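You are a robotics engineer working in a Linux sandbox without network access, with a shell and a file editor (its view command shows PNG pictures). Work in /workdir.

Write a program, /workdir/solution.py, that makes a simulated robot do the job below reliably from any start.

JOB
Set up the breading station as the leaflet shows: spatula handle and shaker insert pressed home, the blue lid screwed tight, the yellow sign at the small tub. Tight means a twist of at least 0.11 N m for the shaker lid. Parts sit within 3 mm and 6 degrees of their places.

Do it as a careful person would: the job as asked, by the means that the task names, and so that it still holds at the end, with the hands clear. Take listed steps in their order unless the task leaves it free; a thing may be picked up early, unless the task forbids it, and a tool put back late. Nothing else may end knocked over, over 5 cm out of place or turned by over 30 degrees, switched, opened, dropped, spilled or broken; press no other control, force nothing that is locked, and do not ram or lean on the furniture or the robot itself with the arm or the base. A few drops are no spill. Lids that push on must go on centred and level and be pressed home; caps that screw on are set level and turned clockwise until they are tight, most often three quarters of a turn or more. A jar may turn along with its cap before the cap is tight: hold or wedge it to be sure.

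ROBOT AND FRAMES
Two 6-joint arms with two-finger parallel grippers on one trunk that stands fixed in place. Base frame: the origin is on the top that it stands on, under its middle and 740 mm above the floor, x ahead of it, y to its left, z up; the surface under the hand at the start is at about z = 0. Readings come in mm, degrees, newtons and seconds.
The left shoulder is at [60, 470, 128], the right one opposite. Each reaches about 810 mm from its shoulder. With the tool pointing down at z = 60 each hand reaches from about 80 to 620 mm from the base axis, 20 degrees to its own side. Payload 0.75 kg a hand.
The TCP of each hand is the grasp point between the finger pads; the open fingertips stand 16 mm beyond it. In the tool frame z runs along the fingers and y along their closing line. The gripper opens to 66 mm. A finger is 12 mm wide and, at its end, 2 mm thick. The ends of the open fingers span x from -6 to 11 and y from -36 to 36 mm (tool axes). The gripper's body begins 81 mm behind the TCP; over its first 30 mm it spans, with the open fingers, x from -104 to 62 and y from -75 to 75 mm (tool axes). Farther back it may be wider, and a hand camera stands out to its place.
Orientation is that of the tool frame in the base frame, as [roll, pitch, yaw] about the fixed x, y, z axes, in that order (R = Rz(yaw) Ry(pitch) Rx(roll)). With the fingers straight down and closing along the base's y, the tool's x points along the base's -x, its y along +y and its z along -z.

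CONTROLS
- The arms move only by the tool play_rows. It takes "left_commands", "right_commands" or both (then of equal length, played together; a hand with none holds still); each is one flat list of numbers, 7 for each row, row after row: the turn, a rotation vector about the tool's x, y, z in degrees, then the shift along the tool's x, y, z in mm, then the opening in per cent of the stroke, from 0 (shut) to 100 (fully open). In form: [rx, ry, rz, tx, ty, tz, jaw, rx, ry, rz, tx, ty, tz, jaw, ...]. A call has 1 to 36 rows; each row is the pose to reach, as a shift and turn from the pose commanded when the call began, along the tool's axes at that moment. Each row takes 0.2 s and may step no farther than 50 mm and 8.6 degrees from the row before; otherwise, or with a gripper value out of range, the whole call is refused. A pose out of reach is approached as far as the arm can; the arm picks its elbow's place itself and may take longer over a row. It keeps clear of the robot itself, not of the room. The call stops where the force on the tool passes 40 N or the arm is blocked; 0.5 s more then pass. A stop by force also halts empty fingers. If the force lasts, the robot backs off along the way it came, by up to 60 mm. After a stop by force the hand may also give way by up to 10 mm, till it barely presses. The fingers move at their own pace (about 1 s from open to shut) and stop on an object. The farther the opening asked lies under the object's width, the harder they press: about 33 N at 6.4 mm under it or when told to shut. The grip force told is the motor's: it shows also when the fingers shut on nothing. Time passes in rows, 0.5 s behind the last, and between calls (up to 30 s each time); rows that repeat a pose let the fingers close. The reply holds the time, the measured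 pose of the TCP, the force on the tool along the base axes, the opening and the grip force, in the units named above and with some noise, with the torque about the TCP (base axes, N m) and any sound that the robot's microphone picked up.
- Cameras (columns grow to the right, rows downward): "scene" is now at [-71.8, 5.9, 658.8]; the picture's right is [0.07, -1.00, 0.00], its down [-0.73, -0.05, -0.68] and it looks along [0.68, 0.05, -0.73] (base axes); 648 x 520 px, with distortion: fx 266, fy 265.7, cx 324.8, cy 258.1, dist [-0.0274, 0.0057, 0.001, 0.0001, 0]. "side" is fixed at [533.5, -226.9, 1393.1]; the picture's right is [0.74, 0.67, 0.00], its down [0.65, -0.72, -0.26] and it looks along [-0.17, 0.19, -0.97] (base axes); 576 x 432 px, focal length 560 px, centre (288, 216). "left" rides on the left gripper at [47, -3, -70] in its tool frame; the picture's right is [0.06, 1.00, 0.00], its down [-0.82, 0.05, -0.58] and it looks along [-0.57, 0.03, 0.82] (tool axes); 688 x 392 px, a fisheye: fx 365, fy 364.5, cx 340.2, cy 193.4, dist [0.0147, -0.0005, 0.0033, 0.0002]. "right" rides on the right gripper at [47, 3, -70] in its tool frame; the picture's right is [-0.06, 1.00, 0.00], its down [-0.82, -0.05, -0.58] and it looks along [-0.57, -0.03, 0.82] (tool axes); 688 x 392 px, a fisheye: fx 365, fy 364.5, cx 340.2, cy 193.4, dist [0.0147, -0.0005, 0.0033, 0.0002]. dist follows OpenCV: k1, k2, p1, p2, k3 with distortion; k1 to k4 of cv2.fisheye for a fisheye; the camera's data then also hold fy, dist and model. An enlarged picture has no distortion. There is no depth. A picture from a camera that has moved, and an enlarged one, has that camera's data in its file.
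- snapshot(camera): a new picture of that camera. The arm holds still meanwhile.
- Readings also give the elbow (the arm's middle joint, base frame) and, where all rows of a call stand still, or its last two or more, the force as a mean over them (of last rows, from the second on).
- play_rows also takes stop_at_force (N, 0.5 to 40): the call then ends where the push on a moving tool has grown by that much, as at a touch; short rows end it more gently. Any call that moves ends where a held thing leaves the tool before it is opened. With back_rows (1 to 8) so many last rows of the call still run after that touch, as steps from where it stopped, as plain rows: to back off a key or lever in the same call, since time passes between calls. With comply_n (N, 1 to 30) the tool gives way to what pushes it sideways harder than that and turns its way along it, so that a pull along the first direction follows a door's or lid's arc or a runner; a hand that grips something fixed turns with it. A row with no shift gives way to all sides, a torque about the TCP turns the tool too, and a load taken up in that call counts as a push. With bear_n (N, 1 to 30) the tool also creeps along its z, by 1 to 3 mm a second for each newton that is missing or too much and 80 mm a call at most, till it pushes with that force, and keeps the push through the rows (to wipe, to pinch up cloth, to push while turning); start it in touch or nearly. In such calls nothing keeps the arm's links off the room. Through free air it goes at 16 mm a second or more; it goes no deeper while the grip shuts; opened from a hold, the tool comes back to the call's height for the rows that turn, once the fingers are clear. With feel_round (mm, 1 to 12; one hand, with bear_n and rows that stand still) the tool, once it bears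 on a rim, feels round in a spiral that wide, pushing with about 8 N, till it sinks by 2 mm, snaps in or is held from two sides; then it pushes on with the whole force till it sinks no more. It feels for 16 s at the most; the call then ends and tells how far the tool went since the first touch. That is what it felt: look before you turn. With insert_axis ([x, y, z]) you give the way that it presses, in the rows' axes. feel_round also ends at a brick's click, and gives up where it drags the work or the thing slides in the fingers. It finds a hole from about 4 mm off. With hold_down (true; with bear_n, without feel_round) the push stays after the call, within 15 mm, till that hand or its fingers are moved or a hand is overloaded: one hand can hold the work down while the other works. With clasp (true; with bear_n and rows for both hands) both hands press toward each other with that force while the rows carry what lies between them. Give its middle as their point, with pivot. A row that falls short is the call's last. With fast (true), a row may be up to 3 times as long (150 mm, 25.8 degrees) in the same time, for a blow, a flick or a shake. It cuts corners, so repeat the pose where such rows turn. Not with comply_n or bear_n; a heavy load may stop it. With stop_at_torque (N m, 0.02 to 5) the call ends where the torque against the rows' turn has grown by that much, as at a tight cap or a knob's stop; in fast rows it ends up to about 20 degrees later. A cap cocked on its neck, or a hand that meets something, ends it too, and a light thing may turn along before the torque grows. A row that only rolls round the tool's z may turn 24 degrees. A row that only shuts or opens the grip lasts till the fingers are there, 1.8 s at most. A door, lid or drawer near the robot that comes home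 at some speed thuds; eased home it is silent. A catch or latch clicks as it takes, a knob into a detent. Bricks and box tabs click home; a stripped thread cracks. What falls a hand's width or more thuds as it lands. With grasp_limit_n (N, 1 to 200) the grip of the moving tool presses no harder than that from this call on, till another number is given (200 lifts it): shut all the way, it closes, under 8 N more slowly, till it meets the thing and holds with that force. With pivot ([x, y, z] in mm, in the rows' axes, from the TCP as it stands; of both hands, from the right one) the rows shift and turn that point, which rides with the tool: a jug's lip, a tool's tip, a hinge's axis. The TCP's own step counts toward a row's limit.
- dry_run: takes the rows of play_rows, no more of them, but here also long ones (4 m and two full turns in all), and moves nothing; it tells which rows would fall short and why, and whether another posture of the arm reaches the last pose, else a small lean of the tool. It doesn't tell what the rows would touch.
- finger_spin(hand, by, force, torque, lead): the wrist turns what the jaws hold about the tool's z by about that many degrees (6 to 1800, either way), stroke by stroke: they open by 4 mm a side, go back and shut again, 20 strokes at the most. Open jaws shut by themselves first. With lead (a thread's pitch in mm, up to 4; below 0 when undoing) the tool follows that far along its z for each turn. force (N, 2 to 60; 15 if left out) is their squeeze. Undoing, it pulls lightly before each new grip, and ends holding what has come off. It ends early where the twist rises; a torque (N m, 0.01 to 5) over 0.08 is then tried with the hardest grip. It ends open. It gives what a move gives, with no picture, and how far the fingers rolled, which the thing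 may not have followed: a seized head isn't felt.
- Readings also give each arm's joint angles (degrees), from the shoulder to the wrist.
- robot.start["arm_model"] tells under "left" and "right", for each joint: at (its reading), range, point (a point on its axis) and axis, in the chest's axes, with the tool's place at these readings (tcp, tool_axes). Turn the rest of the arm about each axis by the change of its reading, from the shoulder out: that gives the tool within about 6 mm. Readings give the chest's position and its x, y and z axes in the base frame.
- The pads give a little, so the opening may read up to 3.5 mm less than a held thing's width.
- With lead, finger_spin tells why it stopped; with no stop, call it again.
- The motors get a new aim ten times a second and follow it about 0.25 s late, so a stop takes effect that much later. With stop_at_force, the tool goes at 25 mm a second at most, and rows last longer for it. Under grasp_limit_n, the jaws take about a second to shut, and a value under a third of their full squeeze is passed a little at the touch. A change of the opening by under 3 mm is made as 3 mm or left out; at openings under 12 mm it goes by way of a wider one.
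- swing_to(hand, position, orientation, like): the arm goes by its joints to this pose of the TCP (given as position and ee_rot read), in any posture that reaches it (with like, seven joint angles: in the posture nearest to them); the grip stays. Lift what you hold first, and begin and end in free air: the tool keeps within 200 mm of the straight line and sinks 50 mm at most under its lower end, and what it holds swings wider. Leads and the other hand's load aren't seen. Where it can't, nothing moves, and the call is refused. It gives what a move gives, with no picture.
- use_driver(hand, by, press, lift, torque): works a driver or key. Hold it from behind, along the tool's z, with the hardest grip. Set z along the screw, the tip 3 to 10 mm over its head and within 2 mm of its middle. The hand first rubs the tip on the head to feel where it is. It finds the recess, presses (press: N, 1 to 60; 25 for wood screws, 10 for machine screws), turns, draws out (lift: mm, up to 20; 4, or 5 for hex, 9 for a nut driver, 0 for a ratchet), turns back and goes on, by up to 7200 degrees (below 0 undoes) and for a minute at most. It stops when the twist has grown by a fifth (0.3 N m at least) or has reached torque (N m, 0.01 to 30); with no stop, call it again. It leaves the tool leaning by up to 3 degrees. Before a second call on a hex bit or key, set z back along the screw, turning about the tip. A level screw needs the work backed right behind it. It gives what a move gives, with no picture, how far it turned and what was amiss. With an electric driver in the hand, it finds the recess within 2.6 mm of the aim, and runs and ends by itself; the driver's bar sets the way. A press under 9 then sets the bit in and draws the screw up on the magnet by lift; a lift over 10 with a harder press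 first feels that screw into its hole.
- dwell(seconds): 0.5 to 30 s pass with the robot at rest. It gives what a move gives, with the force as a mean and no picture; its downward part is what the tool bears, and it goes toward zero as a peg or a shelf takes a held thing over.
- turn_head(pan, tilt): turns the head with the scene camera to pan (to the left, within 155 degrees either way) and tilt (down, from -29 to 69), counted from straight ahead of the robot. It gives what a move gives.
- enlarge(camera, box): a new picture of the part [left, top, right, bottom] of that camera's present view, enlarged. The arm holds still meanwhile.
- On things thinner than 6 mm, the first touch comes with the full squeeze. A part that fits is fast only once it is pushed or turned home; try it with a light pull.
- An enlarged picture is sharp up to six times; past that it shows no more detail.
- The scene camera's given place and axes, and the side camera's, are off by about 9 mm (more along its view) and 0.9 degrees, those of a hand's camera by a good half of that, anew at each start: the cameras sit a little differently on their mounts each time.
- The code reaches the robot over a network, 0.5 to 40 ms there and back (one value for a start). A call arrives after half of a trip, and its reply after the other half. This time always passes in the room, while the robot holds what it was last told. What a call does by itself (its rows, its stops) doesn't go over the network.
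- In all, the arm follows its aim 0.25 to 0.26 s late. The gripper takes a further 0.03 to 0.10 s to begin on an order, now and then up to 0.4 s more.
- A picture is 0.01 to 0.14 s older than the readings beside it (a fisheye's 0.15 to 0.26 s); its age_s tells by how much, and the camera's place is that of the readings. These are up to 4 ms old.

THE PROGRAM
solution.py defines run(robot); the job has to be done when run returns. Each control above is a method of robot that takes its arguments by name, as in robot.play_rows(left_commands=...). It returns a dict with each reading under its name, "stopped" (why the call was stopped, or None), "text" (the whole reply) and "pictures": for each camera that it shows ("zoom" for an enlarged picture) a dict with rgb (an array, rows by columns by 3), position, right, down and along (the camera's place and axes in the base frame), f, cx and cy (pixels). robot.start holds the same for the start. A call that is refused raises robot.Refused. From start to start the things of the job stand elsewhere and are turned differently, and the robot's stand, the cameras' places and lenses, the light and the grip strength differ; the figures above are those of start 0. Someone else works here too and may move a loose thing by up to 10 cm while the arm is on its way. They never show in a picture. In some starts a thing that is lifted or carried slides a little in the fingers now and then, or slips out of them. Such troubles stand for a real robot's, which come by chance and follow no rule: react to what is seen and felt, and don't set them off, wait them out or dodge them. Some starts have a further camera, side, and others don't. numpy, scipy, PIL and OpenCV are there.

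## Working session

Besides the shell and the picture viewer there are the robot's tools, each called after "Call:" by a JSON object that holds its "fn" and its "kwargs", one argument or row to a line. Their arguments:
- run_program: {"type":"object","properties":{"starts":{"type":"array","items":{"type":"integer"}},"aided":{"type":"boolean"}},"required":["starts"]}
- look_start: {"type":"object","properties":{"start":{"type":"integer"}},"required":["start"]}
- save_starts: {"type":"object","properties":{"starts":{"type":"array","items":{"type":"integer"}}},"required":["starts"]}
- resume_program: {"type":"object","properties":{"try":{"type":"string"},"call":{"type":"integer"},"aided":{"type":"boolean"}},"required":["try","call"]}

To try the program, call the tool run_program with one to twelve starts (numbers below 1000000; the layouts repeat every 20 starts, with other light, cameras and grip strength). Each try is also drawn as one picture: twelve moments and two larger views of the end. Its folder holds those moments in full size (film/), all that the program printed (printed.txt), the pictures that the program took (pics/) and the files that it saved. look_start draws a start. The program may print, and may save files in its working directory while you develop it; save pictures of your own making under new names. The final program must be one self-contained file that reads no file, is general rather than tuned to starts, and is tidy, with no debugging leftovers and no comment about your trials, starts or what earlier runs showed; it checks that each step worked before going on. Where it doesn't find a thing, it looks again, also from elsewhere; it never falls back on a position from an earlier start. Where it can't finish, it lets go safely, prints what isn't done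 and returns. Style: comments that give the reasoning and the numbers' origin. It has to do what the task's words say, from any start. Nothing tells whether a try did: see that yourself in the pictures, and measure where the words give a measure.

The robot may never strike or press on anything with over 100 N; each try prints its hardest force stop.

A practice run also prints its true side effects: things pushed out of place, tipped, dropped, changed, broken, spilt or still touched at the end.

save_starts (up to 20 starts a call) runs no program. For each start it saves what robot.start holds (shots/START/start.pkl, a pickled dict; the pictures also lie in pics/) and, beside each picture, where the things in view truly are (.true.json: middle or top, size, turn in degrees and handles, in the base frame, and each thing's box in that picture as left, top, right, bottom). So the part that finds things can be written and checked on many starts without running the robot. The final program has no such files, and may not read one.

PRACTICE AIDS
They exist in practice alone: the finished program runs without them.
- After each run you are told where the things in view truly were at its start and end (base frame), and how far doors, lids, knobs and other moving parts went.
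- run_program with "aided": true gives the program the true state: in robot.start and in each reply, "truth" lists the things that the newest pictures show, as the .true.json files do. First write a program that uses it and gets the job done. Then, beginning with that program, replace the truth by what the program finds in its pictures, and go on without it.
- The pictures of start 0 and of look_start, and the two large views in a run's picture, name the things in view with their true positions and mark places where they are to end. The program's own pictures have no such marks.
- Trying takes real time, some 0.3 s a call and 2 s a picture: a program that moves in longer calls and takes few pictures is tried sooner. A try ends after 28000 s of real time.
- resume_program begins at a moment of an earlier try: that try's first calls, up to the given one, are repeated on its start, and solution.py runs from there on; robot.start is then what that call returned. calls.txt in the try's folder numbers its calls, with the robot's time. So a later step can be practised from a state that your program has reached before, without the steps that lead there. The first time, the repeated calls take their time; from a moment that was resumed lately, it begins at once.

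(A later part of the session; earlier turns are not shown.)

```bash
cd /workdir && cat src/j_job.py
```

```text
# ---------------------------------------------------------------------------------------------
# The job, in the leaflet's order.
# ---------------------------------------------------------------------------------------------

class Seat:
    """Where a part belongs: on which base, where its foot lies there, how deep it goes in, by how much it may be off
    as it enters (the gap round it and the chamfers that lead it in), how high it rests before it is made fast, and which
    part has to be there first. A roomy seat does not bring its part to the middle."""

    def __init__(self, base, foot, depth, play, loose=0.0, after=None):
        self.base, self.local, self.depth, self.play, self.loose = base, pose(foot), depth, play, loose
        self.after, self.roomy = after or base, play >= 4


def on_board(name, play):
    x, y, _, _, top, _ = HOLDERS[name]
    return Seat("board", (x, y, BOARD_TOP), top - BOARD_TOP, play)


SEATS = {
    "spatula head": on_board("spatula head", 2.6),
    "spatula handle": Seat("spatula head", (0, 0, 55), 20, 1.8, loose=4.0),
    "shaker": on_board("shaker", 2.8),
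    "insert": Seat("shaker", (0, 0, 82.6), 8, 2.0, loose=1.5),
    "lid": Seat("shaker", (0, 0, 72.4), 21, 2.2, loose=6.0, after="insert"),
    "small tub": on_board("small tub", 4.0),
    "large tub": on_board("large tub", 4.0),
    # It is aimed at the board, since its room in the tub and the tub's in its holder add up to over 3 mm.
    "sifter": Seat("board", (*HOLDERS["large tub"][:2], BOARD_TOP + 5.2), 45, 4.0, after="large tub"),
    "yellow sign": on_board("yellow sign", 2.6),
    "orange sign": on_board("orange sign", 2.6),
}
# N, tried in turn till the fit snaps. With the joints' friction, more than 30 would run into the robot's own stop at 40.
PRESSES, PUSHES = {"spatula handle": (11, 15, 19), "insert": (18, 23, 27)}, (19, 24, 27, 30)
LID_TURNS = [Grasp([0, 0, 15], Y, 49.2, 8, lean, abs(lean) / 30) for lean in leans(48, 6)]
HANDLE_TOPS = [Grasp([0, 0, height], Y, 6, 10, lean, (160 - height) / 20, play=36) for height in (160, 130) for lean in leans(90, 15)]
LEAD = 4.0  # mm that the lid sinks in a turn
# N m at which a stroke stops, and the slow one that checks it: well over the 0.11 asked, and under the 0.33 at which the pads slip.
TWISTS = (0.16, 0.2)
TRIES, MENDS, STEPS = 14, 4, 70  # at most: tries for one part, pushes on it or nudges upright, and steps in all


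class Job(Scout):
    def __init__(self, robot):
        super().__init__(robot)
        self.seated, self.fast = {"board"}, set()  # the parts in their seats, and those that are pressed or screwed home
        self.tries, self.pushes, self.straightenings = collections.Counter(), collections.Counter(), 0
        self.setbacks = 0  # mishaps since a hand last took something
        self.idle = False  # nothing is left that can be done

    # ----- Taking a thing

    def landmarks(self, name):
        """The two standing things nearest to a thing."""
        others = [other for other in self.belief.things() if other not in (name, "leaflet", *self.cell.doubtful)
                  and not any(self.belief.rides_on(other, hand) for hand in self.arms)]
        return sorted(others, key=lambda other: least_gap(self.belief.blocks([name]), self.belief.blocks([other]), 300))[:2]

    def sight(self, arm, name):
        """Looks at a thing from just in front of it, and once more and wider if the two cameras do not agree."""
        for slack in (1.5, 8):
            self.belief.loosen(name, scatter_of(slack, slack, 0.2, 0.3, 0.3, slack))
            far = self.cell.look("scene", [name, arm.name], np.r_[self.cell.corners(name, 5 + 2 * slack), self.fingers(arm)])[name]
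            near = self.cell.look(arm.name, [name, *self.landmarks(name)])[name]
            note_state(self, name, arm)  #DBG
            if (far or near) and (False not in (far, near) or slack > 5):
                return
        if not self.holder(name):
            self.cell.lose(name)
        raise Trouble(f"the {name} is not where it was")

    def close_on(self, arm, name, grasp, goal):
        arm.settle_at(goal @ pose(Z * grasp.sink), (1.4, 2.0), grasp.pad)
        arm.grip(0)
        note(f"   gripped {name}: {arm.opening}")  #DBG
        # The opening reads up to 3.5 mm less than the width.
        if not max(grasp.width - 5, grasp.width / 3) < arm.opening < grasp.width + 2.5:
            raise Trouble(f"the fingers did not get the {name}")

    def standoff(self, arm, name, tool):
        """Joint angles from which to go in to a grasp. A loose thing may be moved meanwhile, so if it can be,
        the fingers wait higher than its top."""
        top, obstacles = self.cell.corners(name)[:, 2].max(), self.planner.obstacles(arm=self.cell.other(arm))
        for back in (45, 60, 75, 90):
            joints = arm.joints_for(tool @ pose(Z * -back))
            if arm.strain(joints) == np.inf or self.planner.room(arm, joints, STROKE, obstacles) < 4:
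                break
            if arm.blocks(joints, STROKE)[0][..., 2].min() > top + 6:
                return joints
        return arm.joints_for(tool @ BACK)

    def reach_in(self, arm, name, grasp, place):
        """Comes near a thing, looks at it and shuts the fingers on it. place() tells its pose as it is then known."""
        self.travel(arm, self.standoff(arm, name, place() @ grasp.pose))
        self.sight(arm, name)
        if grasp.opening < STROKE:
            arm.grip(grasp.opening)
        goal = place() @ grasp.pose
        stopped = arm.follow([arm.joints_for(goal @ pose(Z * -short)) for short in (36, 18, 0)], 15.0, touching=True)
        short = difference(arm.tool, goal)[:3]
        if stopped or short @ goal[:3, 2] > 7 or np.linalg.norm(short) > 12:
            arm.ease()
            raise Trouble(f"the {arm.name} hand met something on its way to the {name}")
        arm.resync()
        self.close_on(arm, name, grasp, goal)

    def take(self, arm, name, grasp):
        """Takes a thing from where it stands, or from the other hand."""
        self.reach_in(arm, name, grasp, lambda: self.belief.pose(name))
        # The pads centre it between them and square it to their faces; along them it stays where it was.
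        self.belief.hang(name, arm.name)
        lever = carried(self.belief.frames[name].local[:3, 3] - grasp.pad)
        self.belief.loosen(name, lever @ scatter_of(1, 3, 1, 4, 2, 4) @ lever.T)
        self.belief.assume(name, arm.name, inverse(grasp.pose), lever @ scatter_of(9, 0.7, 9, 1.5, 15, 1.5) @ lever.T)
        arm.grasp, arm.held_at = grasp, arm.opening

    def holder(self, name):
        return next((arm for arm in self.arms.values() if arm.load == name), None)

    def let_go(self, arm, opening):
        arm.grip(opening)
        self.slide(arm, arm.tool @ BACK)

    def rise_for(self, name):
        """How far a thing has to be lifted to be clear of all round it."""
        obstacles, blocks = self.planner.obstacles(but=[name]), self.belief.blocks([name])
        return next((rise for rise in range(20, 90, 5) if least_gap(blocks + Z * rise, obstacles) > 15), 90)

    def pick(self, arm, name, grasp, rise):
        """Takes and lifts a thing. One that binds in its stand would take the tray along; it is then set back."""
        support = self.belief.frames[name].parent
        self.take(arm, name, grasp)
        start, self.setbacks = arm.tool, 0
        stopped = arm.follow(arm.line(shifted(start, Z * rise)), 12.0, touching=True)
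        short = rise - (arm.tool[2, 3] - start[2, 3])
        note(f"   lifted {name}, short by {short:.1f}")  #DBG
        if stopped or short > 12 or (name in IN_STANDS and support in SUPPORTS and not self.track(support)):
            arm.follow(arm.line(start), 12.0, touching=True)
            arm.ease()
            self.belief.hang(name, support)
            self.cell.lose(name)
            raise Trouble(f"the {name} did not come free")
        arm.resync()

    def may_have_slid(self, arm, amount=1.0):
        """A held thing can slide along the pads and turn about their closing line; a tub that is held by a wall also droops."""
        lever = carried(self.belief.frames[arm.load].local[:3, 3] - arm.grasp.pad)
        droop = 2.0 if THINGS[arm.load].shape.milky else 0.7
        self.belief.loosen(arm.load, amount ** 2 * lever @ scatter_of(2, 0.3, 2, droop, 3, droop) @ lever.T)

    def hand_over(self, giver, taker, grasp, meeting):
        name = giver.load
        self.travel(giver, giver.joints_for(meeting @ inverse(self.belief.frames[name].local)))
        self.may_have_slid(giver, 2.0)
        self.cell.look("scene", [name, giver.name], np.r_[self.cell.corners(name, 15), self.fingers(giver)])
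        self.cell.look(giver.name, [name])
        self.take(taker, name, grasp)
        self.let_go(giver, giver.grasp.opening)

    # ----- Setting a thing in its seat

    def seat_pose(self, name, spin=0.0):
        return self.belief.pose(SEATS[name].base) @ SEATS[name].local @ pose(rotation=Z * spin)

    def mouth(self, name):
        """Points round the opening that a part goes into, and round the part's foot just above it."""
        seat, size = SEATS[name], THINGS[name].high[:2] * 2
        return apply(self.seat_pose(name), block(*(size + 3), seat.depth + 1, seat.depth + 14))

    def inspect(self, name, cameras, arm):
        """Looks at a part and its seat. True if the part shows in most of the pictures that can tell, and its base in one."""
        mouth, base = self.mouth(name), SEATS[name].base
        around = np.r_[self.cell.corners(name, 8), mouth + 25 * unit(mouth - mouth.mean(0))]
        marks, sights = [base, name] if base == "board" else [base, "board", name], []
        for camera in cameras:
            sights.append(self.cell.look(camera, marks, None if camera == arm.name else around))
        note_state(self, name, arm)  #DBG
        part, under = ([sight[mark] for sight in sights] for mark in (name, base))
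        return part.count(True) >= max(1, part.count(False)) and (True in under or False not in under)

    def inspect_held(self, arm, cameras, slid):
        name = arm.load
        self.may_have_slid(arm, slid)
        if not self.inspect(name, cameras, arm):
            self.track("board")
            self.may_have_slid(arm, 4.0)
            if not self.inspect(name, cameras, arm):
                raise Trouble(f"the {name} and its place are not both to be seen")
        # The plan leaves the hand some millimetres of room round the seat, which a bigger slide would use up.
        slip = self.belief.frames[name].local @ arm.grasp.pose
        if np.linalg.norm(apply(slip, arm.grasp.pad) - arm.grasp.pad) > 9 or np.linalg.norm(turn_of(slip)) > 9:
            raise Trouble(f"the {name} has slid in the fingers")

    def spin_of(self, name):
        """Of the turns in its seat that a part's symmetry allows, the one that it is nearest to."""
        yaw = yaw_of(inverse(self.seat_pose(name)) @ self.belief.pose(name))
        return yaw - wrap(yaw, THINGS[name].period or 1e-6)

    def miss(self, name):
        """By how much a part is off its seat: across, in height and in turn."""
        off = difference(self.seat_pose(name, self.spin_of(name)), self.belief.pose(name))
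        note(f"   off {name}: {off.round(1)}")  #DBG
        return np.linalg.norm(off[:2]), off[2], np.linalg.norm(off[3:])

    def sits(self, name):
        """The job allows 3 mm and 6 degrees. A part that is all the way down is held closer than that across by its seat.
        One that was found seated from close by, or has snapped home, is not doubted over a view's errors."""
        (across, height, askew), slack = self.miss(name), 8 if name in self.fast else 2 if name in self.seated else 0
        return across < 5 + slack and askew < 5 + slack and -13 < height < 2.5 + slack + SEATS[name].loose

    def assume_in_seat(self, name, drop):
        """Once let go a part rights itself and drops some or all of what is left of its way."""
        seat = SEATS[name]
        place = shifted(seat.local @ pose(rotation=Z * self.spin_of(name)), Z * drop / 2)
        self.belief.put(name, Frame(seat.base, place), scatter_of(1.5, 1.5, 1 + drop / 3, 1.5, 1.5, 2))

    def mark_seated(self, name):
        """Nothing sinks below its seat. A view that has it there has taken the rim of the seat for the part's own."""
        self.belief.hang(name, SEATS[name].base)
        if self.height(name) < -3:
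            self.assume_in_seat(name, 0.0)
        self.seated.add(name)

    def height(self, name):
        return self.belief.pose(name)[2, 3] - self.seat_pose(name)[2, 3]

    def tool_for(self, arm, spin, height):
        return shifted(self.seat_pose(arm.load, spin), Z * height) @ inverse(self.belief.frames[arm.load].local)

    def watchers(self, arm, name):
        """The cameras for a fit. For a close one the other hand comes to look on from the side."""
        other = self.cell.other(arm)
        outlook = None if SEATS[name].roomy else self.planner.outlook(other, self.mouth(name))[1]
        if outlook is None:
            return ["scene", arm.name]
        self.travel(other, outlook)
        self.cell.look(other.name, ["board"])
        return ["scene", arm.name, other.name]

    def line_up(self, arm, spin):
        """Brings the held part to just above its seat, checked by sight. Returns the cameras that see it there."""
        name = arm.load
        seat = SEATS[name]
        self.travel(arm, arm.joints_for(self.tool_for(arm, spin, seat.depth + 22)))
        cameras = self.watchers(arm, name)
        self.inspect_held(arm, cameras, 1.5)
        for attempt in range(4):
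            goal = self.tool_for(arm, spin, seat.depth + 4)
            if arm.strain(arm.joints_for(goal)) == np.inf:
                raise Trouble(f"the {arm.name} hand cannot reach the {name}'s place")
            if attempt == 0 or self.miss(name)[2] > 1.5:
                self.slide(arm, goal, 8.0)
            arm.settle_at(goal, (seat.play / 3, 2.5), self.belief.frames[name].local[:3, 3])
            self.inspect_held(arm, cameras, 0.4)
            across, _, askew = self.miss(name)
            if across < seat.play / 2 and askew < 2.5:
                break
        return cameras

    def lower(self, arm, spin):
        """Lowers the held part in short steps. Where it lags 4 mm behind them it has met something, and the hand feels
        round for the way on. Returns whether it has gone in."""
        name = arm.load
        seat, aim, feels = SEATS[name], self.height(name), 0
        end = 7 if seat.roomy else seat.loose + 0.8
        while self.height(name) > end and aim > seat.loose - 3:
            aim = max(aim - (5 if aim > seat.depth - 8 else 8), seat.loose - 3)
            stopped = arm.follow(arm.line(self.tool_for(arm, spin, aim)), 6.0, touching=True)
            self.miss(name)  #DBG
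            if stopped or self.height(name) > max(aim + 4, seat.loose + max(2.5, seat.depth / 8)):
                if feels == 2:
                    break
                arm.bear(6 if name in PRESSES else 12, feel_round=2.5)
                arm.ease()
                self.miss(name)  #DBG
                aim, feels = self.height(name), feels + 1
        if seat.roomy and self.height(name) <= end:
            # A hand that presses on drifts aside by 2 mm, so the last of the way is made in fine steps, to just short of a touch.
            arm.settle_at(self.tool_for(arm, spin, 1.0), (0.6, 1.2), self.belief.frames[name].local[:3, 3])
        return self.height(name) < (4 if seat.roomy else min(seat.depth - 3, seat.loose + seat.depth / 3))

    def press(self, arm, name, forces):
        """Presses harder and harder till the fit snaps home."""
        for force in forces:
            if "snap" in self.cell.sounds or arm.bear(force, 8):
                break
        if "snap" in self.cell.sounds:
            self.fast.add(name)

    def set_down(self, arm, spin):
        name = arm.load
        seat, cameras = SEATS[name], self.line_up(arm, spin)
        checkpoint(self, f"lined up {name}", spin=spin, cameras=cameras)  #DBG
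        self.cell.sounds = ""
        if not self.lower(arm, spin):
            self.slide(arm, shifted(arm.tool, Z * (seat.depth + 15 - self.height(name))), 8.0)
            raise Trouble(f"the {name} did not go in")
        if name in PRESSES:
            self.press(arm, name, PRESSES[name])
        arm.ease()
        self.miss(name)  #DBG
        self.assume_in_seat(name, max(self.height(name), 0))
        self.let_go(arm, arm.grasp.release)
        self.track("board")
        if seat.base != "board":
            self.belief.loosen(seat.base, scatter_of(0.5, 0.5, 0, 0.4, 0.4, 0.7))
        if not self.inspect(name, cameras, arm) and name not in self.fast:
            self.cell.lose(name)
            raise Trouble(f"the {name} is not seen in its place")
        if not self.sits(name):
            raise Trouble(f"the {name} does not sit right")
        self.mark_seated(name)
        note(f"   SEATED {name} fast {name in self.fast}")  #DBG

    def put_aside(self, arm):
        """Sets a load down gently on a free spot, to be taken anew or to leave the hand empty."""
        name, tool = arm.load, self.planner.parking(arm)
        self.rest(self.cell.other(arm))
        self.travel(arm, arm.joints_for(shifted(tool, Z * 20)))
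        arm.follow(arm.line(tool), 5.0, touching=True)
        arm.ease()
        self.belief.hang(name, None)
        self.cell.lose(name)
        self.let_go(arm, arm.grasp.release)

    def in_the_way(self, name):
        """A loose part that has come to lie on a thing or on its seat, or None."""
        places = [(self.seat_pose(name), 0)] + [(self.belief.pose(name), 12)] * (self.holder(name) is None)
        way = np.concatenate([apply(place, THINGS[name].blocks) + Z * rise for place, first in places for rise in range(first, 50, 6)])
        loose = [other for other in PARTS if other not in (name, *self.seated, *self.cell.doubtful)]
        return next((other for other in loose if least_gap(self.belief.blocks([other]), way) < -1), None)

    def move_away(self, name):
        arm, grasp = self.planner.reach_for(name, GRASPS[name] + odd_grasps(name), True)
        self.rest(self.cell.other(arm))
        self.pick(arm, name, grasp, self.rise_for(name))
        self.put_aside(arm)

    def bring(self, name):
        holder = self.holder(name)
        rise = 0 if holder else self.rise_for(name)
        plan = functools.partial(self.planner.transfer, name, self.seat_pose(name), (rise, SEATS[name].depth + 22), holder)
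        try:
            (arm, grasp), second, spin = plan()
        except Trouble:
            if name != REVERSIBLE or holder:
                raise
            self.belief.frames[name].local = THINGS[name].upside_down(self.belief.frames[name].local)
            (arm, grasp), second, spin = plan()
        self.rest(self.cell.other(arm))
        if holder:
            arm.grasp = grasp
        else:
            self.pick(arm, name, grasp, rise)
        if second:
            self.hand_over(arm, *second)
            self.rest(arm)
            arm = second[0]
        if spin is not None:
            self.set_down(arm, spin)

    # ----- Making things fast

    def push_home(self, name):
        """Where the grip was too weak to press a part home, the shut fingertips push on its top."""
        self.pushes[name] += 1
        top = THINGS[name].high[2]
        arm, grasp = self.planner.reach_for(name, [Grasp([0, 0, top], Y, 0, 0, lean) for lean in leans(48, 6)])
        self.rest(self.cell.other(arm))
        self.travel(arm, arm.joints_for(shifted(self.belief.pose(name) @ grasp.pose, Z * 30)))
        arm.grip(0)
        self.sight(arm, name)
        goal = shifted(self.belief.pose(name) @ grasp.pose, Z * 7)
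        self.slide(arm, goal, 8.0)
        arm.settle_at(goal, (0.9, 2.5), grasp.pad)
        self.cell.sounds = ""
        self.press(arm, name, PUSHES)
        arm.ease()
        self.slide(arm, shifted(arm.tool, Z * 35))
        self.track("board")
        if name not in self.fast:
            raise Trouble(f"the {name} did not snap home")

    def upright(self):
        return self.seat_pose("spatula head") @ SEATS["spatula handle"].local

    def leans(self):
        """The head has a millimetre of play in its holder. So the spatula may lean by 3 degrees, with the handle's middle 5 mm off."""
        middle = THINGS["spatula handle"].middle
        return np.linalg.norm((apply(self.belief.pose("spatula handle"), middle) - apply(self.upright(), middle))[:2]) > 2.2

    def straighten(self):
        """The fingers shut where the handle's top belongs and so set the spatula upright, as it stays on its blunt edge."""
        name = "spatula handle"
        self.straightenings += 1
        arm, grasp = self.planner.reach_for(name, HANDLE_TOPS, True)
        self.rest(self.cell.other(arm))
        self.reach_in(arm, name, grasp, self.upright)
        self.assume_in_seat("spatula head", 0.0)
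        self.assume_in_seat(name, 0.0)
        self.let_go(arm, grasp.opening)
        self.track("board")
        for camera, around in (("scene", np.r_[self.cell.corners(name, 15), self.cell.corners("spatula head", 15)]), (arm.name, None)):
            self.cell.look(camera, ["board", name, "spatula head"], around)
        note(f"NOTE straightened {difference(self.upright(), self.belief.pose(name)).round(1)} still {self.leans()}"); note_state(self, name)  #DBG

    def screw(self):
        """The shaker stands too far off for upright fingers, so the hand swings round the lid's axis, stroke by stroke.
        The square holder keeps the shaker from turning along. The lid is tight when two strokes in a row end on the twist."""
        def axis():
            return pose(self.belief.pose("lid")[:3, 3])

        arm, stroke = self.planner.stroke(axis(), LID_TURNS, ["lid", "insert", "shaker"])
        self.rest(self.cell.other(arm))
        self.reach_in(arm, "lid", stroke[0], axis)
        turned, stiff = 0.0, False
        while True:
            start, middle = arm.tool, axis()
            stations = [arm.joints_for(shifted(middle, -Z * (0.5 + LEAD * k / 36)) @ grasp.pose) for k, grasp in enumerate(stroke)]
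            stopped = arm.follow(stations[1:], 6.0 if stiff else 11.0, touching=True, stop_at_torque=TWISTS[stiff])
            went = -difference(start, arm.tool)[5]
            if not stopped:
                arm.ease()
            tight, stiff, turned = stiff and "torque" in str(stopped) and went < 30, "torque" in str(stopped), turned + went
            arm.grip(STROKE)
            self.belief.frames["lid"].local[2, 3] -= np.clip(LEAD * went / 360, 0, max(self.height("lid"), 0))
            self.belief.loosen("lid", scatter_of(0, 0, 0.7, 0, 0, 0))
            seen = self.watch_lid(arm)
            note(f"   screw went {went:.0f} {stopped} height {self.height('lid'):.1f} seen {seen}")  #DBG
            # It takes a turn and a half; after two and a half it is only spinning.
            if tight or not seen or turned > 900 or (stopped and not stiff):
                break
            back = stroke[min(int(went / 10), len(stroke) - 1)::-1] if went > 0 else stroke[:1]
            if arm.follow([arm.joints_for(axis() @ grasp.pose) for grasp in back], 14.0):
                raise Trouble(f"the {arm.name} hand met something beside the lid")
            self.close_on(arm, "lid", stroke[0], axis() @ stroke[0].pose)
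        self.let_go(arm, STROKE)
        if not tight or self.height("lid") > SEATS["lid"].loose / 2:
            raise Trouble("the lid is not screwed down tight")
        self.fast.add("lid")

    def watch_lid(self, arm):
        self.track("board")
        self.belief.loosen("shaker", scatter_of(0.4, 0.4, 0, 0.3, 0.3, 0.7))
        return self.inspect("lid", ["scene", arm.name], arm)

    # ----- The whole

    def is_done(self, name):
        return name in self.seated and (name in self.fast or not SEATS[name].loose)

    def review(self):
        """Takes from the pictures which parts sit in their seats: one may have fallen into its own, or been knocked out."""
        self.survey(covered=["insert"] if "lid" in self.seated else [])
        for name, seat in SEATS.items():
            if name in self.cell.doubtful:
                continue
            if seat.after in self.seated and self.sits(name):
                note(f"   SEATED {name} fast {name in self.fast} by review") if name not in self.seated else 0  #DBG
                self.mark_seated(name)
            else:
                note(f"NOTE unseated {name}") if name in self.seated else 0  #DBG
                self.seated.discard(name)
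                self.fast.discard(name)

    def is_due(self, name):
        """Whether a part is still to be done and can be."""
        given_up = name in self.cell.doubtful or self.tries[name] >= TRIES or self.pushes[name] >= MENDS
        return not self.is_done(name) and not given_up and SEATS[name].after in self.seated

    def step(self):
        """Goes on with what a hand holds, or else with the first part that is due."""
        holder = next((arm for arm in self.arms.values() if arm.load), None)
        if holder:
            self.go_on(holder.load, holder)
            return
        self.review()
        due = [name for name in SEATS if self.is_due(name)]
        if any(self.misses[name] < HUNTS for name in self.cell.doubtful):
            return
        if "spatula handle" in self.fast - set(self.cell.doubtful) and self.leans() and self.straightenings < MENDS:
            self.straighten()
        elif due:
            self.go_on(due[0], None)
        else:
            self.idle = True

    def go_on(self, name, holder):
        """Seats a part and makes it fast, or first clears the way for that."""
        checkpoint(self, f"before {name} {self.tries[name]}")  #DBG
        self.tries[name] += 1
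        blocker = name not in self.seated and self.in_the_way(name)
        if holder and (blocker or self.setbacks >= 3 or self.tries[name] > TRIES):
            self.put_aside(holder)
        elif blocker:
            self.move_away(blocker)
        elif name not in self.seated:
            if holder:
                self.relocate("board")
            self.bring(name)
        if name in self.seated and not self.is_done(name):
            checkpoint(self, f"seated {name}")  #DBG
            if name == "lid":
                self.screw()
            else:
                self.push_home(name)

    def draw_back(self, arm):
        """After a mishap the fingers may be shut on something or stand right at it; they leave it along their length."""
        if arm.load or self.is_resting(arm):
            return
        if arm.jaw == 0 and arm.opening > 0.5:
            arm.grip(min(arm.opening + 12, STROKE))
        obstacles, joints = self.planner.obstacles(arm=self.cell.other(arm)), arm.joints_for(arm.tool @ BACK)
        now, then = (self.planner.room(arm, posture, arm.opening, obstacles) for posture in (arm.joints, joints))
        if arm.strain(joints) < np.inf and then > min(now, 10) - 1:
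            self.slide(arm, arm.tool @ BACK)

    def attempt(self, action, *arguments):
        """Runs an action and returns whether it went well. After a mishap it tells of it and frees the hands."""
        try:
            action(*arguments)
            return True
        except (Trouble, np.linalg.LinAlgError) as trouble:
            note(f"TROUBLE {trouble}")  #DBG
            checkpoint(self, f"trouble {self.cell.robot.calls}")  #DBG
            print(trouble)
        self.setbacks += 1
        for arm in self.arms.values():
            with contextlib.suppress(Trouble):
                self.draw_back(arm)
        return False

    def prepare(self):
        self.find_furniture()
        for arm in self.arms.values():
            self.attempt(self.calibrate, arm)
            self.rest(arm)

    def work(self):
        for _ in range(STEPS):
            self.attempt(self.step)
            if self.idle:
                return
        for arm in self.arms.values():
            if arm.load:
                self.attempt(self.put_aside, arm)
        self.attempt(self.rest, *self.arms.values())

    def run(self):
        self.attempt(self.clear_view)
        if any(self.attempt(self.prepare) for _ in range(3)):
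            self.work()
        undone = [name for name in SEATS if not self.is_done(name) or name in self.cell.doubtful]
        print("Not done: " + ", ".join(undone) if undone else "The station is set up.")


def run(robot):
    Job(robot).run()
```

```bash
cd /workdir && cat dev/replay.py dev/hooks.py dev/build.sh exp/e7.py; ls runs | tr '\n' ' '
```

```text
# replays the pictures of a run offline: R=Run(name); job=R.job(); R.goto(job,k) makes picture k the next one
exec(open('/workdir/dev/lib.py').read()); exec(open('/workdir/dev/hooks.py').read()); os.makedirs('/tmp/w',exist_ok=True); os.chdir('/tmp/w')
LOG=[]; VERBOSE=[False]
def note(t):
    LOG.append(t)
    if VERBOSE[0]: print(t)
def checkpoint(*a,**k): pass
class Run:
    Refused=Exception
    def __init__(s,name):
        s.dir='/workdir/runs/'+name; s.log=calls(s.dir+'/calls.pkl'); s.pics=[]; last=s.log[0][2]; s.calls=0
        s.start=dict(s.log[0][2]); s.start['pictures']={c:dict(d,rgb=np.zeros((520,648,3) if c=='scene' else (392,688,3),np.uint8)) for c,d in s.start['pictures'].items()}
        files=sorted(glob.glob(s.dir+'/raw/*.jpg')); truth={}
        for i,(n,k,r) in enumerate(s.log[1:]):
            for t in r.get('truth',[]): truth={**truth,TRUE.get(t['name']):t}
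            if n in('snapshot','enlarge'):
                if len(s.pics)<len(files): s.pics.append((k['camera'],list(r['pictures'].values())[0],last,files[len(s.pics)],truth,i+1))
            else: last=r
        s.first=int(files[0].split('/')[-1][:3]); s.next=0
    def data(s,k):
        cam,d,last,f,truth,_=s.pics[k]; return dict(d,rgb=np.ascontiguousarray(cv2.imread(f)[...,::-1]))
    def snapshot(s,camera,box=None):
        assert s.pics[s.next][0]==camera,(s.next,camera,s.pics[s.next][0])
        d=s.data(s.next); Dev.truth=s.pics[s.next][4]; s.next+=1; return {'pictures':{camera:d,'zoom':d}}
    enlarge=snapshot
    def dwell(s,**k): return s.pics[min(s.next,len(s.pics)-1)][2]
    turn_head=dwell
    def job(s,cp=None):
        if cp: job=restore(s,f'{s.dir}/cp_{cp}.pkl')[0]; s.next=Dev.count-s.first+1
        else: job=Job(s); s.next=0
        return job
    def view(s,job,number):
        "picture by its logged number, with the arms as they were"
        s.next=number-s.first; cam,d=s.pics[s.next][:2]; job.cell.at_rest=False
        old=job.cell.box; job.cell.box=lambda *a:[0]*4
        job.cell.check_loads=lambda:None
        p=job.cell.picture(cam,None if d.get('model') else [0]); job.cell.box=old; return p
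def follow(self,*a,**k): self.cell.at_rest=False
Arm.follow=follow; Mover.travel=lambda s,arm,j:follow(arm)


# ---- development hooks (not in the final program)
import os as _os, time as _time, pickle as _pickle
class Dev:
    log = None; t0 = _time.process_time(); pending = None; count = 0; truth = {}; now = 0.0; save = True; keep = []
def note(text):
    if Dev.log is None: Dev.log = open('log.txt', 'w', buffering=1)
    Dev.log.write(f"{Dev.now:6.1f} {_time.process_time() - Dev.t0:5.1f} {text}\n")
def flush_picture():
    if Dev.pending is not None and Dev.save:
        name, im = Dev.pending
        _os.makedirs('over', exist_ok=True); cv2.imwrite(f'over/{name}.jpg', im[..., ::-1], [cv2.IMWRITE_JPEG_QUALITY, 88])
    Dev.pending = None
def note_picture(cell, camera, picture):
    flush_picture(); Dev.count += 1
    if Dev.save: _os.makedirs('raw', exist_ok=True); cv2.imwrite(f'raw/{Dev.count:03d}_{camera}.jpg', picture.rgb[..., ::-1], [cv2.IMWRITE_JPEG_QUALITY, 96])
    Dev.pending = (f"{Dev.count:03d}_{camera}", np.ascontiguousarray(cv2.LUT(picture.rgb, (255 * (np.arange(256) / 255.) ** 0.7).astype(np.uint8))))
    note(f"   picture {Dev.count} {camera} f {picture.focal[0]:.0f}")
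def note_match(cell, picture, name, found, place):
    if found is None or not found.count: note(f"      {name}: not in view"); return
    w = cell.belief.pose('view')[:3, :3]
    note(f"      {name}: q {found.quality:.2f} n {found.count} sur {found.surprise:.0f} step {(w @ found.step[:3]).round(1)} {(w @ found.step[3:]).round(1)}")
    px = found.outline.lay(moved(place, found.step))[0]
    for p, o, wt in zip(px, found.offsets, found.weight):
        colour = ((0, 255, 0) if abs(o) < 1 and wt > 0 else (255, 0, 255)) if found.quality >= GOOD_MATCH else (255, 0, 0)
        cv2.circle(Dev.pending[1], tuple(np.rint(p * 4).astype(int)), 3, colour, -1, cv2.LINE_AA, 2)
TRUE={'breading board':'board','small breading tub':'small tub','mayo sign':'yellow sign','large breading tub':'large tub','crumbs sign':'orange sign','crumb sifter':'sifter','spatula head':'spatula head','herb shaker':'shaker','spatula handle':'spatula handle','shaker insert':'insert','shaker lid':'lid','utensil tray':'utensil tray','tub tray':'tub tray','breading station leaflet':'leaflet'}
class Logged:
    def __init__(s, robot):
        s.r = robot; s.start = robot.start; s.Refused = robot.Refused; s.calls = 0; s.file = open('calls.pkl', 'wb'); s.keep('start', {}, robot.start)
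    def keep(s, name, k, r):
        Dev.now = r.get('time', Dev.now)
        for t in r.get('truth', []): Dev.truth[TRUE.get(t['name'])] = dict(t, when=Dev.now)
        _pickle.dump((name, k, {**r, 'pictures': {c: {a: b for a, b in d.items() if a != 'rgb'} for c, d in r.get('pictures', {}).items()}}), s.file); s.file.flush()
    def __getattr__(s, name):
        f = getattr(s.r, name)
        def g(**k):
            s.calls += 1
            r = f(**k); s.keep(name, k, r)
            if name not in ('snapshot', 'enlarge', 'dwell'):
                h = k.get('hand') or ('left' if 'left_commands' in k else 'right')
                usual = ('left_', 'right_', 'chest', 'head pan', 'time', 'truth')
                extra = [l for l in r['text'].split('\n') if l and not l.startswith(usual) and 'joints allow' not in l]
                note(f"         #{s.calls} {name} {h[0]} {len(k.get(h + '_commands', [])) // 7} { {a: (np.round(b, 2).tolist()) for a, b in k.items() if 'commands' not in a and a != 'hand'} or ''} F{r[h + '_force']} T{r[h + '_wrist_torque']} w{r[h + '_grip_width']} {r['stopped'] or ''} {' | '.join(extra)[:400]}")
            return r
        return g
def note_state(job, name=None, arm=None):
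    b = job.belief; o = []
    for a in job.arms.values():
        if arm in (None, a): o.append(f"{a.name} sd {np.sqrt(np.diag(b.scatter(a.name, 'board'))).round(1)} zeros {a.linkage.zeros.round(1)}")
    if name:
        base = SEATS[name].base if arm is None or arm.load == name or b.frames[name].parent == SEATS[name].base else arm.name
        o = [f"{name} vs {base} sd {np.sqrt(np.diag(b.scatter(name, base))).round(2)}"]
        if arm is not None and arm.load == name: o.append(f"slid {difference(inverse(arm.grasp.pose) , b.frames[name].local).round(1)}")
        t, tb = Dev.truth.get(name), Dev.truth.get('board')
        if t and tb:
            B = flat_pose(*tb['centre'][:2], 0, tb['yaw']) @ inverse(b.pose('board')); P = B @ b.pose(name)
            o.append(f"truth-est {(np.array(t['centre']) - apply(P, THINGS[name].middle)).round(1)} yaw {wrap(t['yaw'] - yaw_of(P), THINGS[name].period or 1e-3):.0f} tilt {t['tilt']}/{tilt_of(P):.0f} age {Dev.now - t['when']:.0f}")
    note('      STATE ' + '; '.join(o))
def note_found(job, name, q):
    b = job.belief; P = b.pose(name); t, tb = Dev.truth.get(name), Dev.truth.get('board'); o = ''
    if t and tb:
        P2 = flat_pose(*tb['centre'][:2], 0, tb['yaw']) @ inverse(b.pose('board')) @ P
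        o = f"truth-est {(np.array(t['centre']) - apply(P2, THINGS[name].middle)).round(1)} tilt {t['tilt']}"
    note(f"NOTE found {name} q {q:.2f} at {apply(P, THINGS[name].middle).round().astype(int)} tilt {tilt_of(P):.0f} {o}")
def _plain(x):
    return {k: v for k, v in vars(x).items() if isinstance(v, (np.ndarray, float, int, str, list, tuple, bool, type(None), np.floating, set, collections.Counter)) and k != 'memory'}
def checkpoint(job, label, **extra):
    b = job.belief
    state = dict(frames={n: (f.parent, f.local) for n, f in b.frames.items() if isinstance(f, Frame)}, slots=b.slots, cov=b.covariance, extra=extra, count=Dev.count, truth=Dev.truth,
                 lenses={n: vars(l) for n, l in job.cell.lenses.items()}, memory=(job.memory[0] and dict(vars(job.memory[0]), maps={}, slopes=None), job.memory[1]), job=_plain(job), doubtful=job.cell.doubtful,
                 arms={n: (_plain(a), _plain(a.linkage), _plain(a.linkage.true), _plain(a.model), _plain(a.grasp) if getattr(a, 'grasp', None) else None) for n, a in job.arms.items()})
    calls = job.cell.robot.calls
    _pickle.dump(state, open(f"cp_{label.replace(' ', '_')}.pkl", 'wb'))
    note(f"=== CHECKPOINT {label} call {calls}")
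def restore(robot, path):
    state = _pickle.load(open(path, 'rb'))
    first = _pickle.load(open('/workdir/shots/0/start.pkl', 'rb'))
    now = robot.start; robot.start = first; job = Job(robot); robot.start = now; b = job.belief
    b.slots, b.covariance = state['slots'], state['cov']
    for n, (p, l) in state['frames'].items(): b.frames[n] = Frame(p, l)
    for n, v in state['lenses'].items(): vars(job.cell.lenses[n]).update(v)
    vars(job).update(state['job']); job.cell.doubtful = list(state['doubtful']); job.seated = set(job.seated) | {'board'}
    if state.get('memory', [None])[0]:
        p = Picture.__new__(Picture); vars(p).update(state['memory'][0]); job.memory = p, state['memory'][1]
    for n, (a, l, t, m, g) in state['arms'].items():
        arm = job.arms[n]; vars(arm).update(a); vars(arm.linkage).update(l); vars(arm.linkage.true).update(t); vars(arm.model).update(m)
        if g: arm.grasp = copy.copy(GRASPS['lid'][0]); vars(arm.grasp).update(g)
    Dev.count, Dev.truth = state['count'], state['truth']
    return job, state['extra']
_run = run
def run(robot):
    import traceback
    try:
        experiment(Logged(robot))
    except Exception:
        note(traceback.format_exc()); print(traceback.format_exc()[-600:])
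    flush_picture(); print('cpu', round(_time.process_time() - Dev.t0), 'pictures', Dev.count)
def experiment(robot):
    _run(robot)
    if 'truth' in robot.start: robot.snapshot(camera='scene')
Dev.drops = {}
_follow = Arm.follow
def _dropping(self, stations, step=40.0, touching=False, **o):
    "practice only: lets the load go at a share of its way"
    if step == 30.0 and Dev.drops.get(self.load):
        name = self.load; f = Dev.drops[name].pop(0)
        if f is None: return _follow(self, stations, step, touching, **o)
        path = self.spaced([self.joints] + list(stations), step, 7.0); k = max(1, int(round(f * len(path))))
        if k > 3: _follow(self, path[:k - 3], 33.0)
        self.jaw = self.held_at + 6
        note(f"NOTE drop {name} {f:.2f} at {(self.tool_at(path[max(k - 2, 0)]) @ self.cell.belief.frames[name].local)[:3, 3].round().astype(int)}")
        self.play(self.spaced([self.command] + [self.command_for(p, self.heading) for p in path[max(k - 3, 0):k]], 45.0, 8.3))
        self.jaw = 0; self.play([self.command] * 2)
        return "dropped"
    return _follow(self, stations, step, touching, **o)
Arm.follow = _dropping
#!/bin/bash
# build.sh [experiment.py] -> development solution.py ; build.sh final -> clean one
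cd /workdir
if [ "$1" = final ]; then cat src/*.py | grep -v '#DBG$' > solution.py
else (echo 'import os as _o; _o.environ["OMP_NUM_THREADS"]=_o.environ["OPENBLAS_NUM_THREADS"]="1"'; cat src/*.py dev/hooks.py $1; echo 'cv2.setNumThreads(1)') > solution.py; fi
python3 -c "import ast;ast.parse(open('solution.py').read())" && wc -l solution.py
def experiment(robot):
    rng = np.random.default_rng(int(abs(robot.start['left_position'][0] * 10 + robot.start['right_force'][0] * 1000 + robot.start['pictures']['scene']['f'] * 100)))
    for name in SEATS: Dev.drops[name] = [rng.uniform(0.1, 1.0)] if rng.uniform() < 0.7 else []
    _run(robot)
    if 'truth' in robot.start: robot.snapshot(camera='scene')
002_start1 003_start9 004_start0 005_start0 005_start12 005_start17 005_start9 006_start13 006_start2 007_start5 008_start0 008_start1 008_start11 008_start12 008_start15 008_start17 008_start18 008_start2 008_start3 008_start4 008_start7 008_start9 009_start0 009_start17 009_start9 010_start17 011_start17 012_start0 012_start12 012_start17 012_start9 013_start9 014_start9 015_start20 015_start21 015_start23 015_start29 015_start32 015_start33 015_start37 015_start39 016_start23 017_start20 018_start0 019_start1003 019_start112 019_start209 019_start40 019_start517 019_start53 020_start0 020_start1 020_start12 020_start13 020_start17 020_start18 020_start3 020_start9 021_start0 021_start13 022_start0 023_start2001 023_start2003 023_start2004 023_start2006 023_start2008 023_start2009 023_start2010 023_start2012 023_start2014 023_start2015 023_start2017 023_start2019 024_start2003 024_start2010 024_start2019 024_start209 025_start4000 025_start4003 025_start4005 025_start4007 025_start4009 025_start4011 025_start4012 025_start4013 025_start4016 025_start4017 025_start4018 025_start4019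 026_start4000 026_start4011 026_start4013 026_start4018 027_start5001 027_start5003 027_start5009 027_start5012 027_start5015 027_start5017 
```

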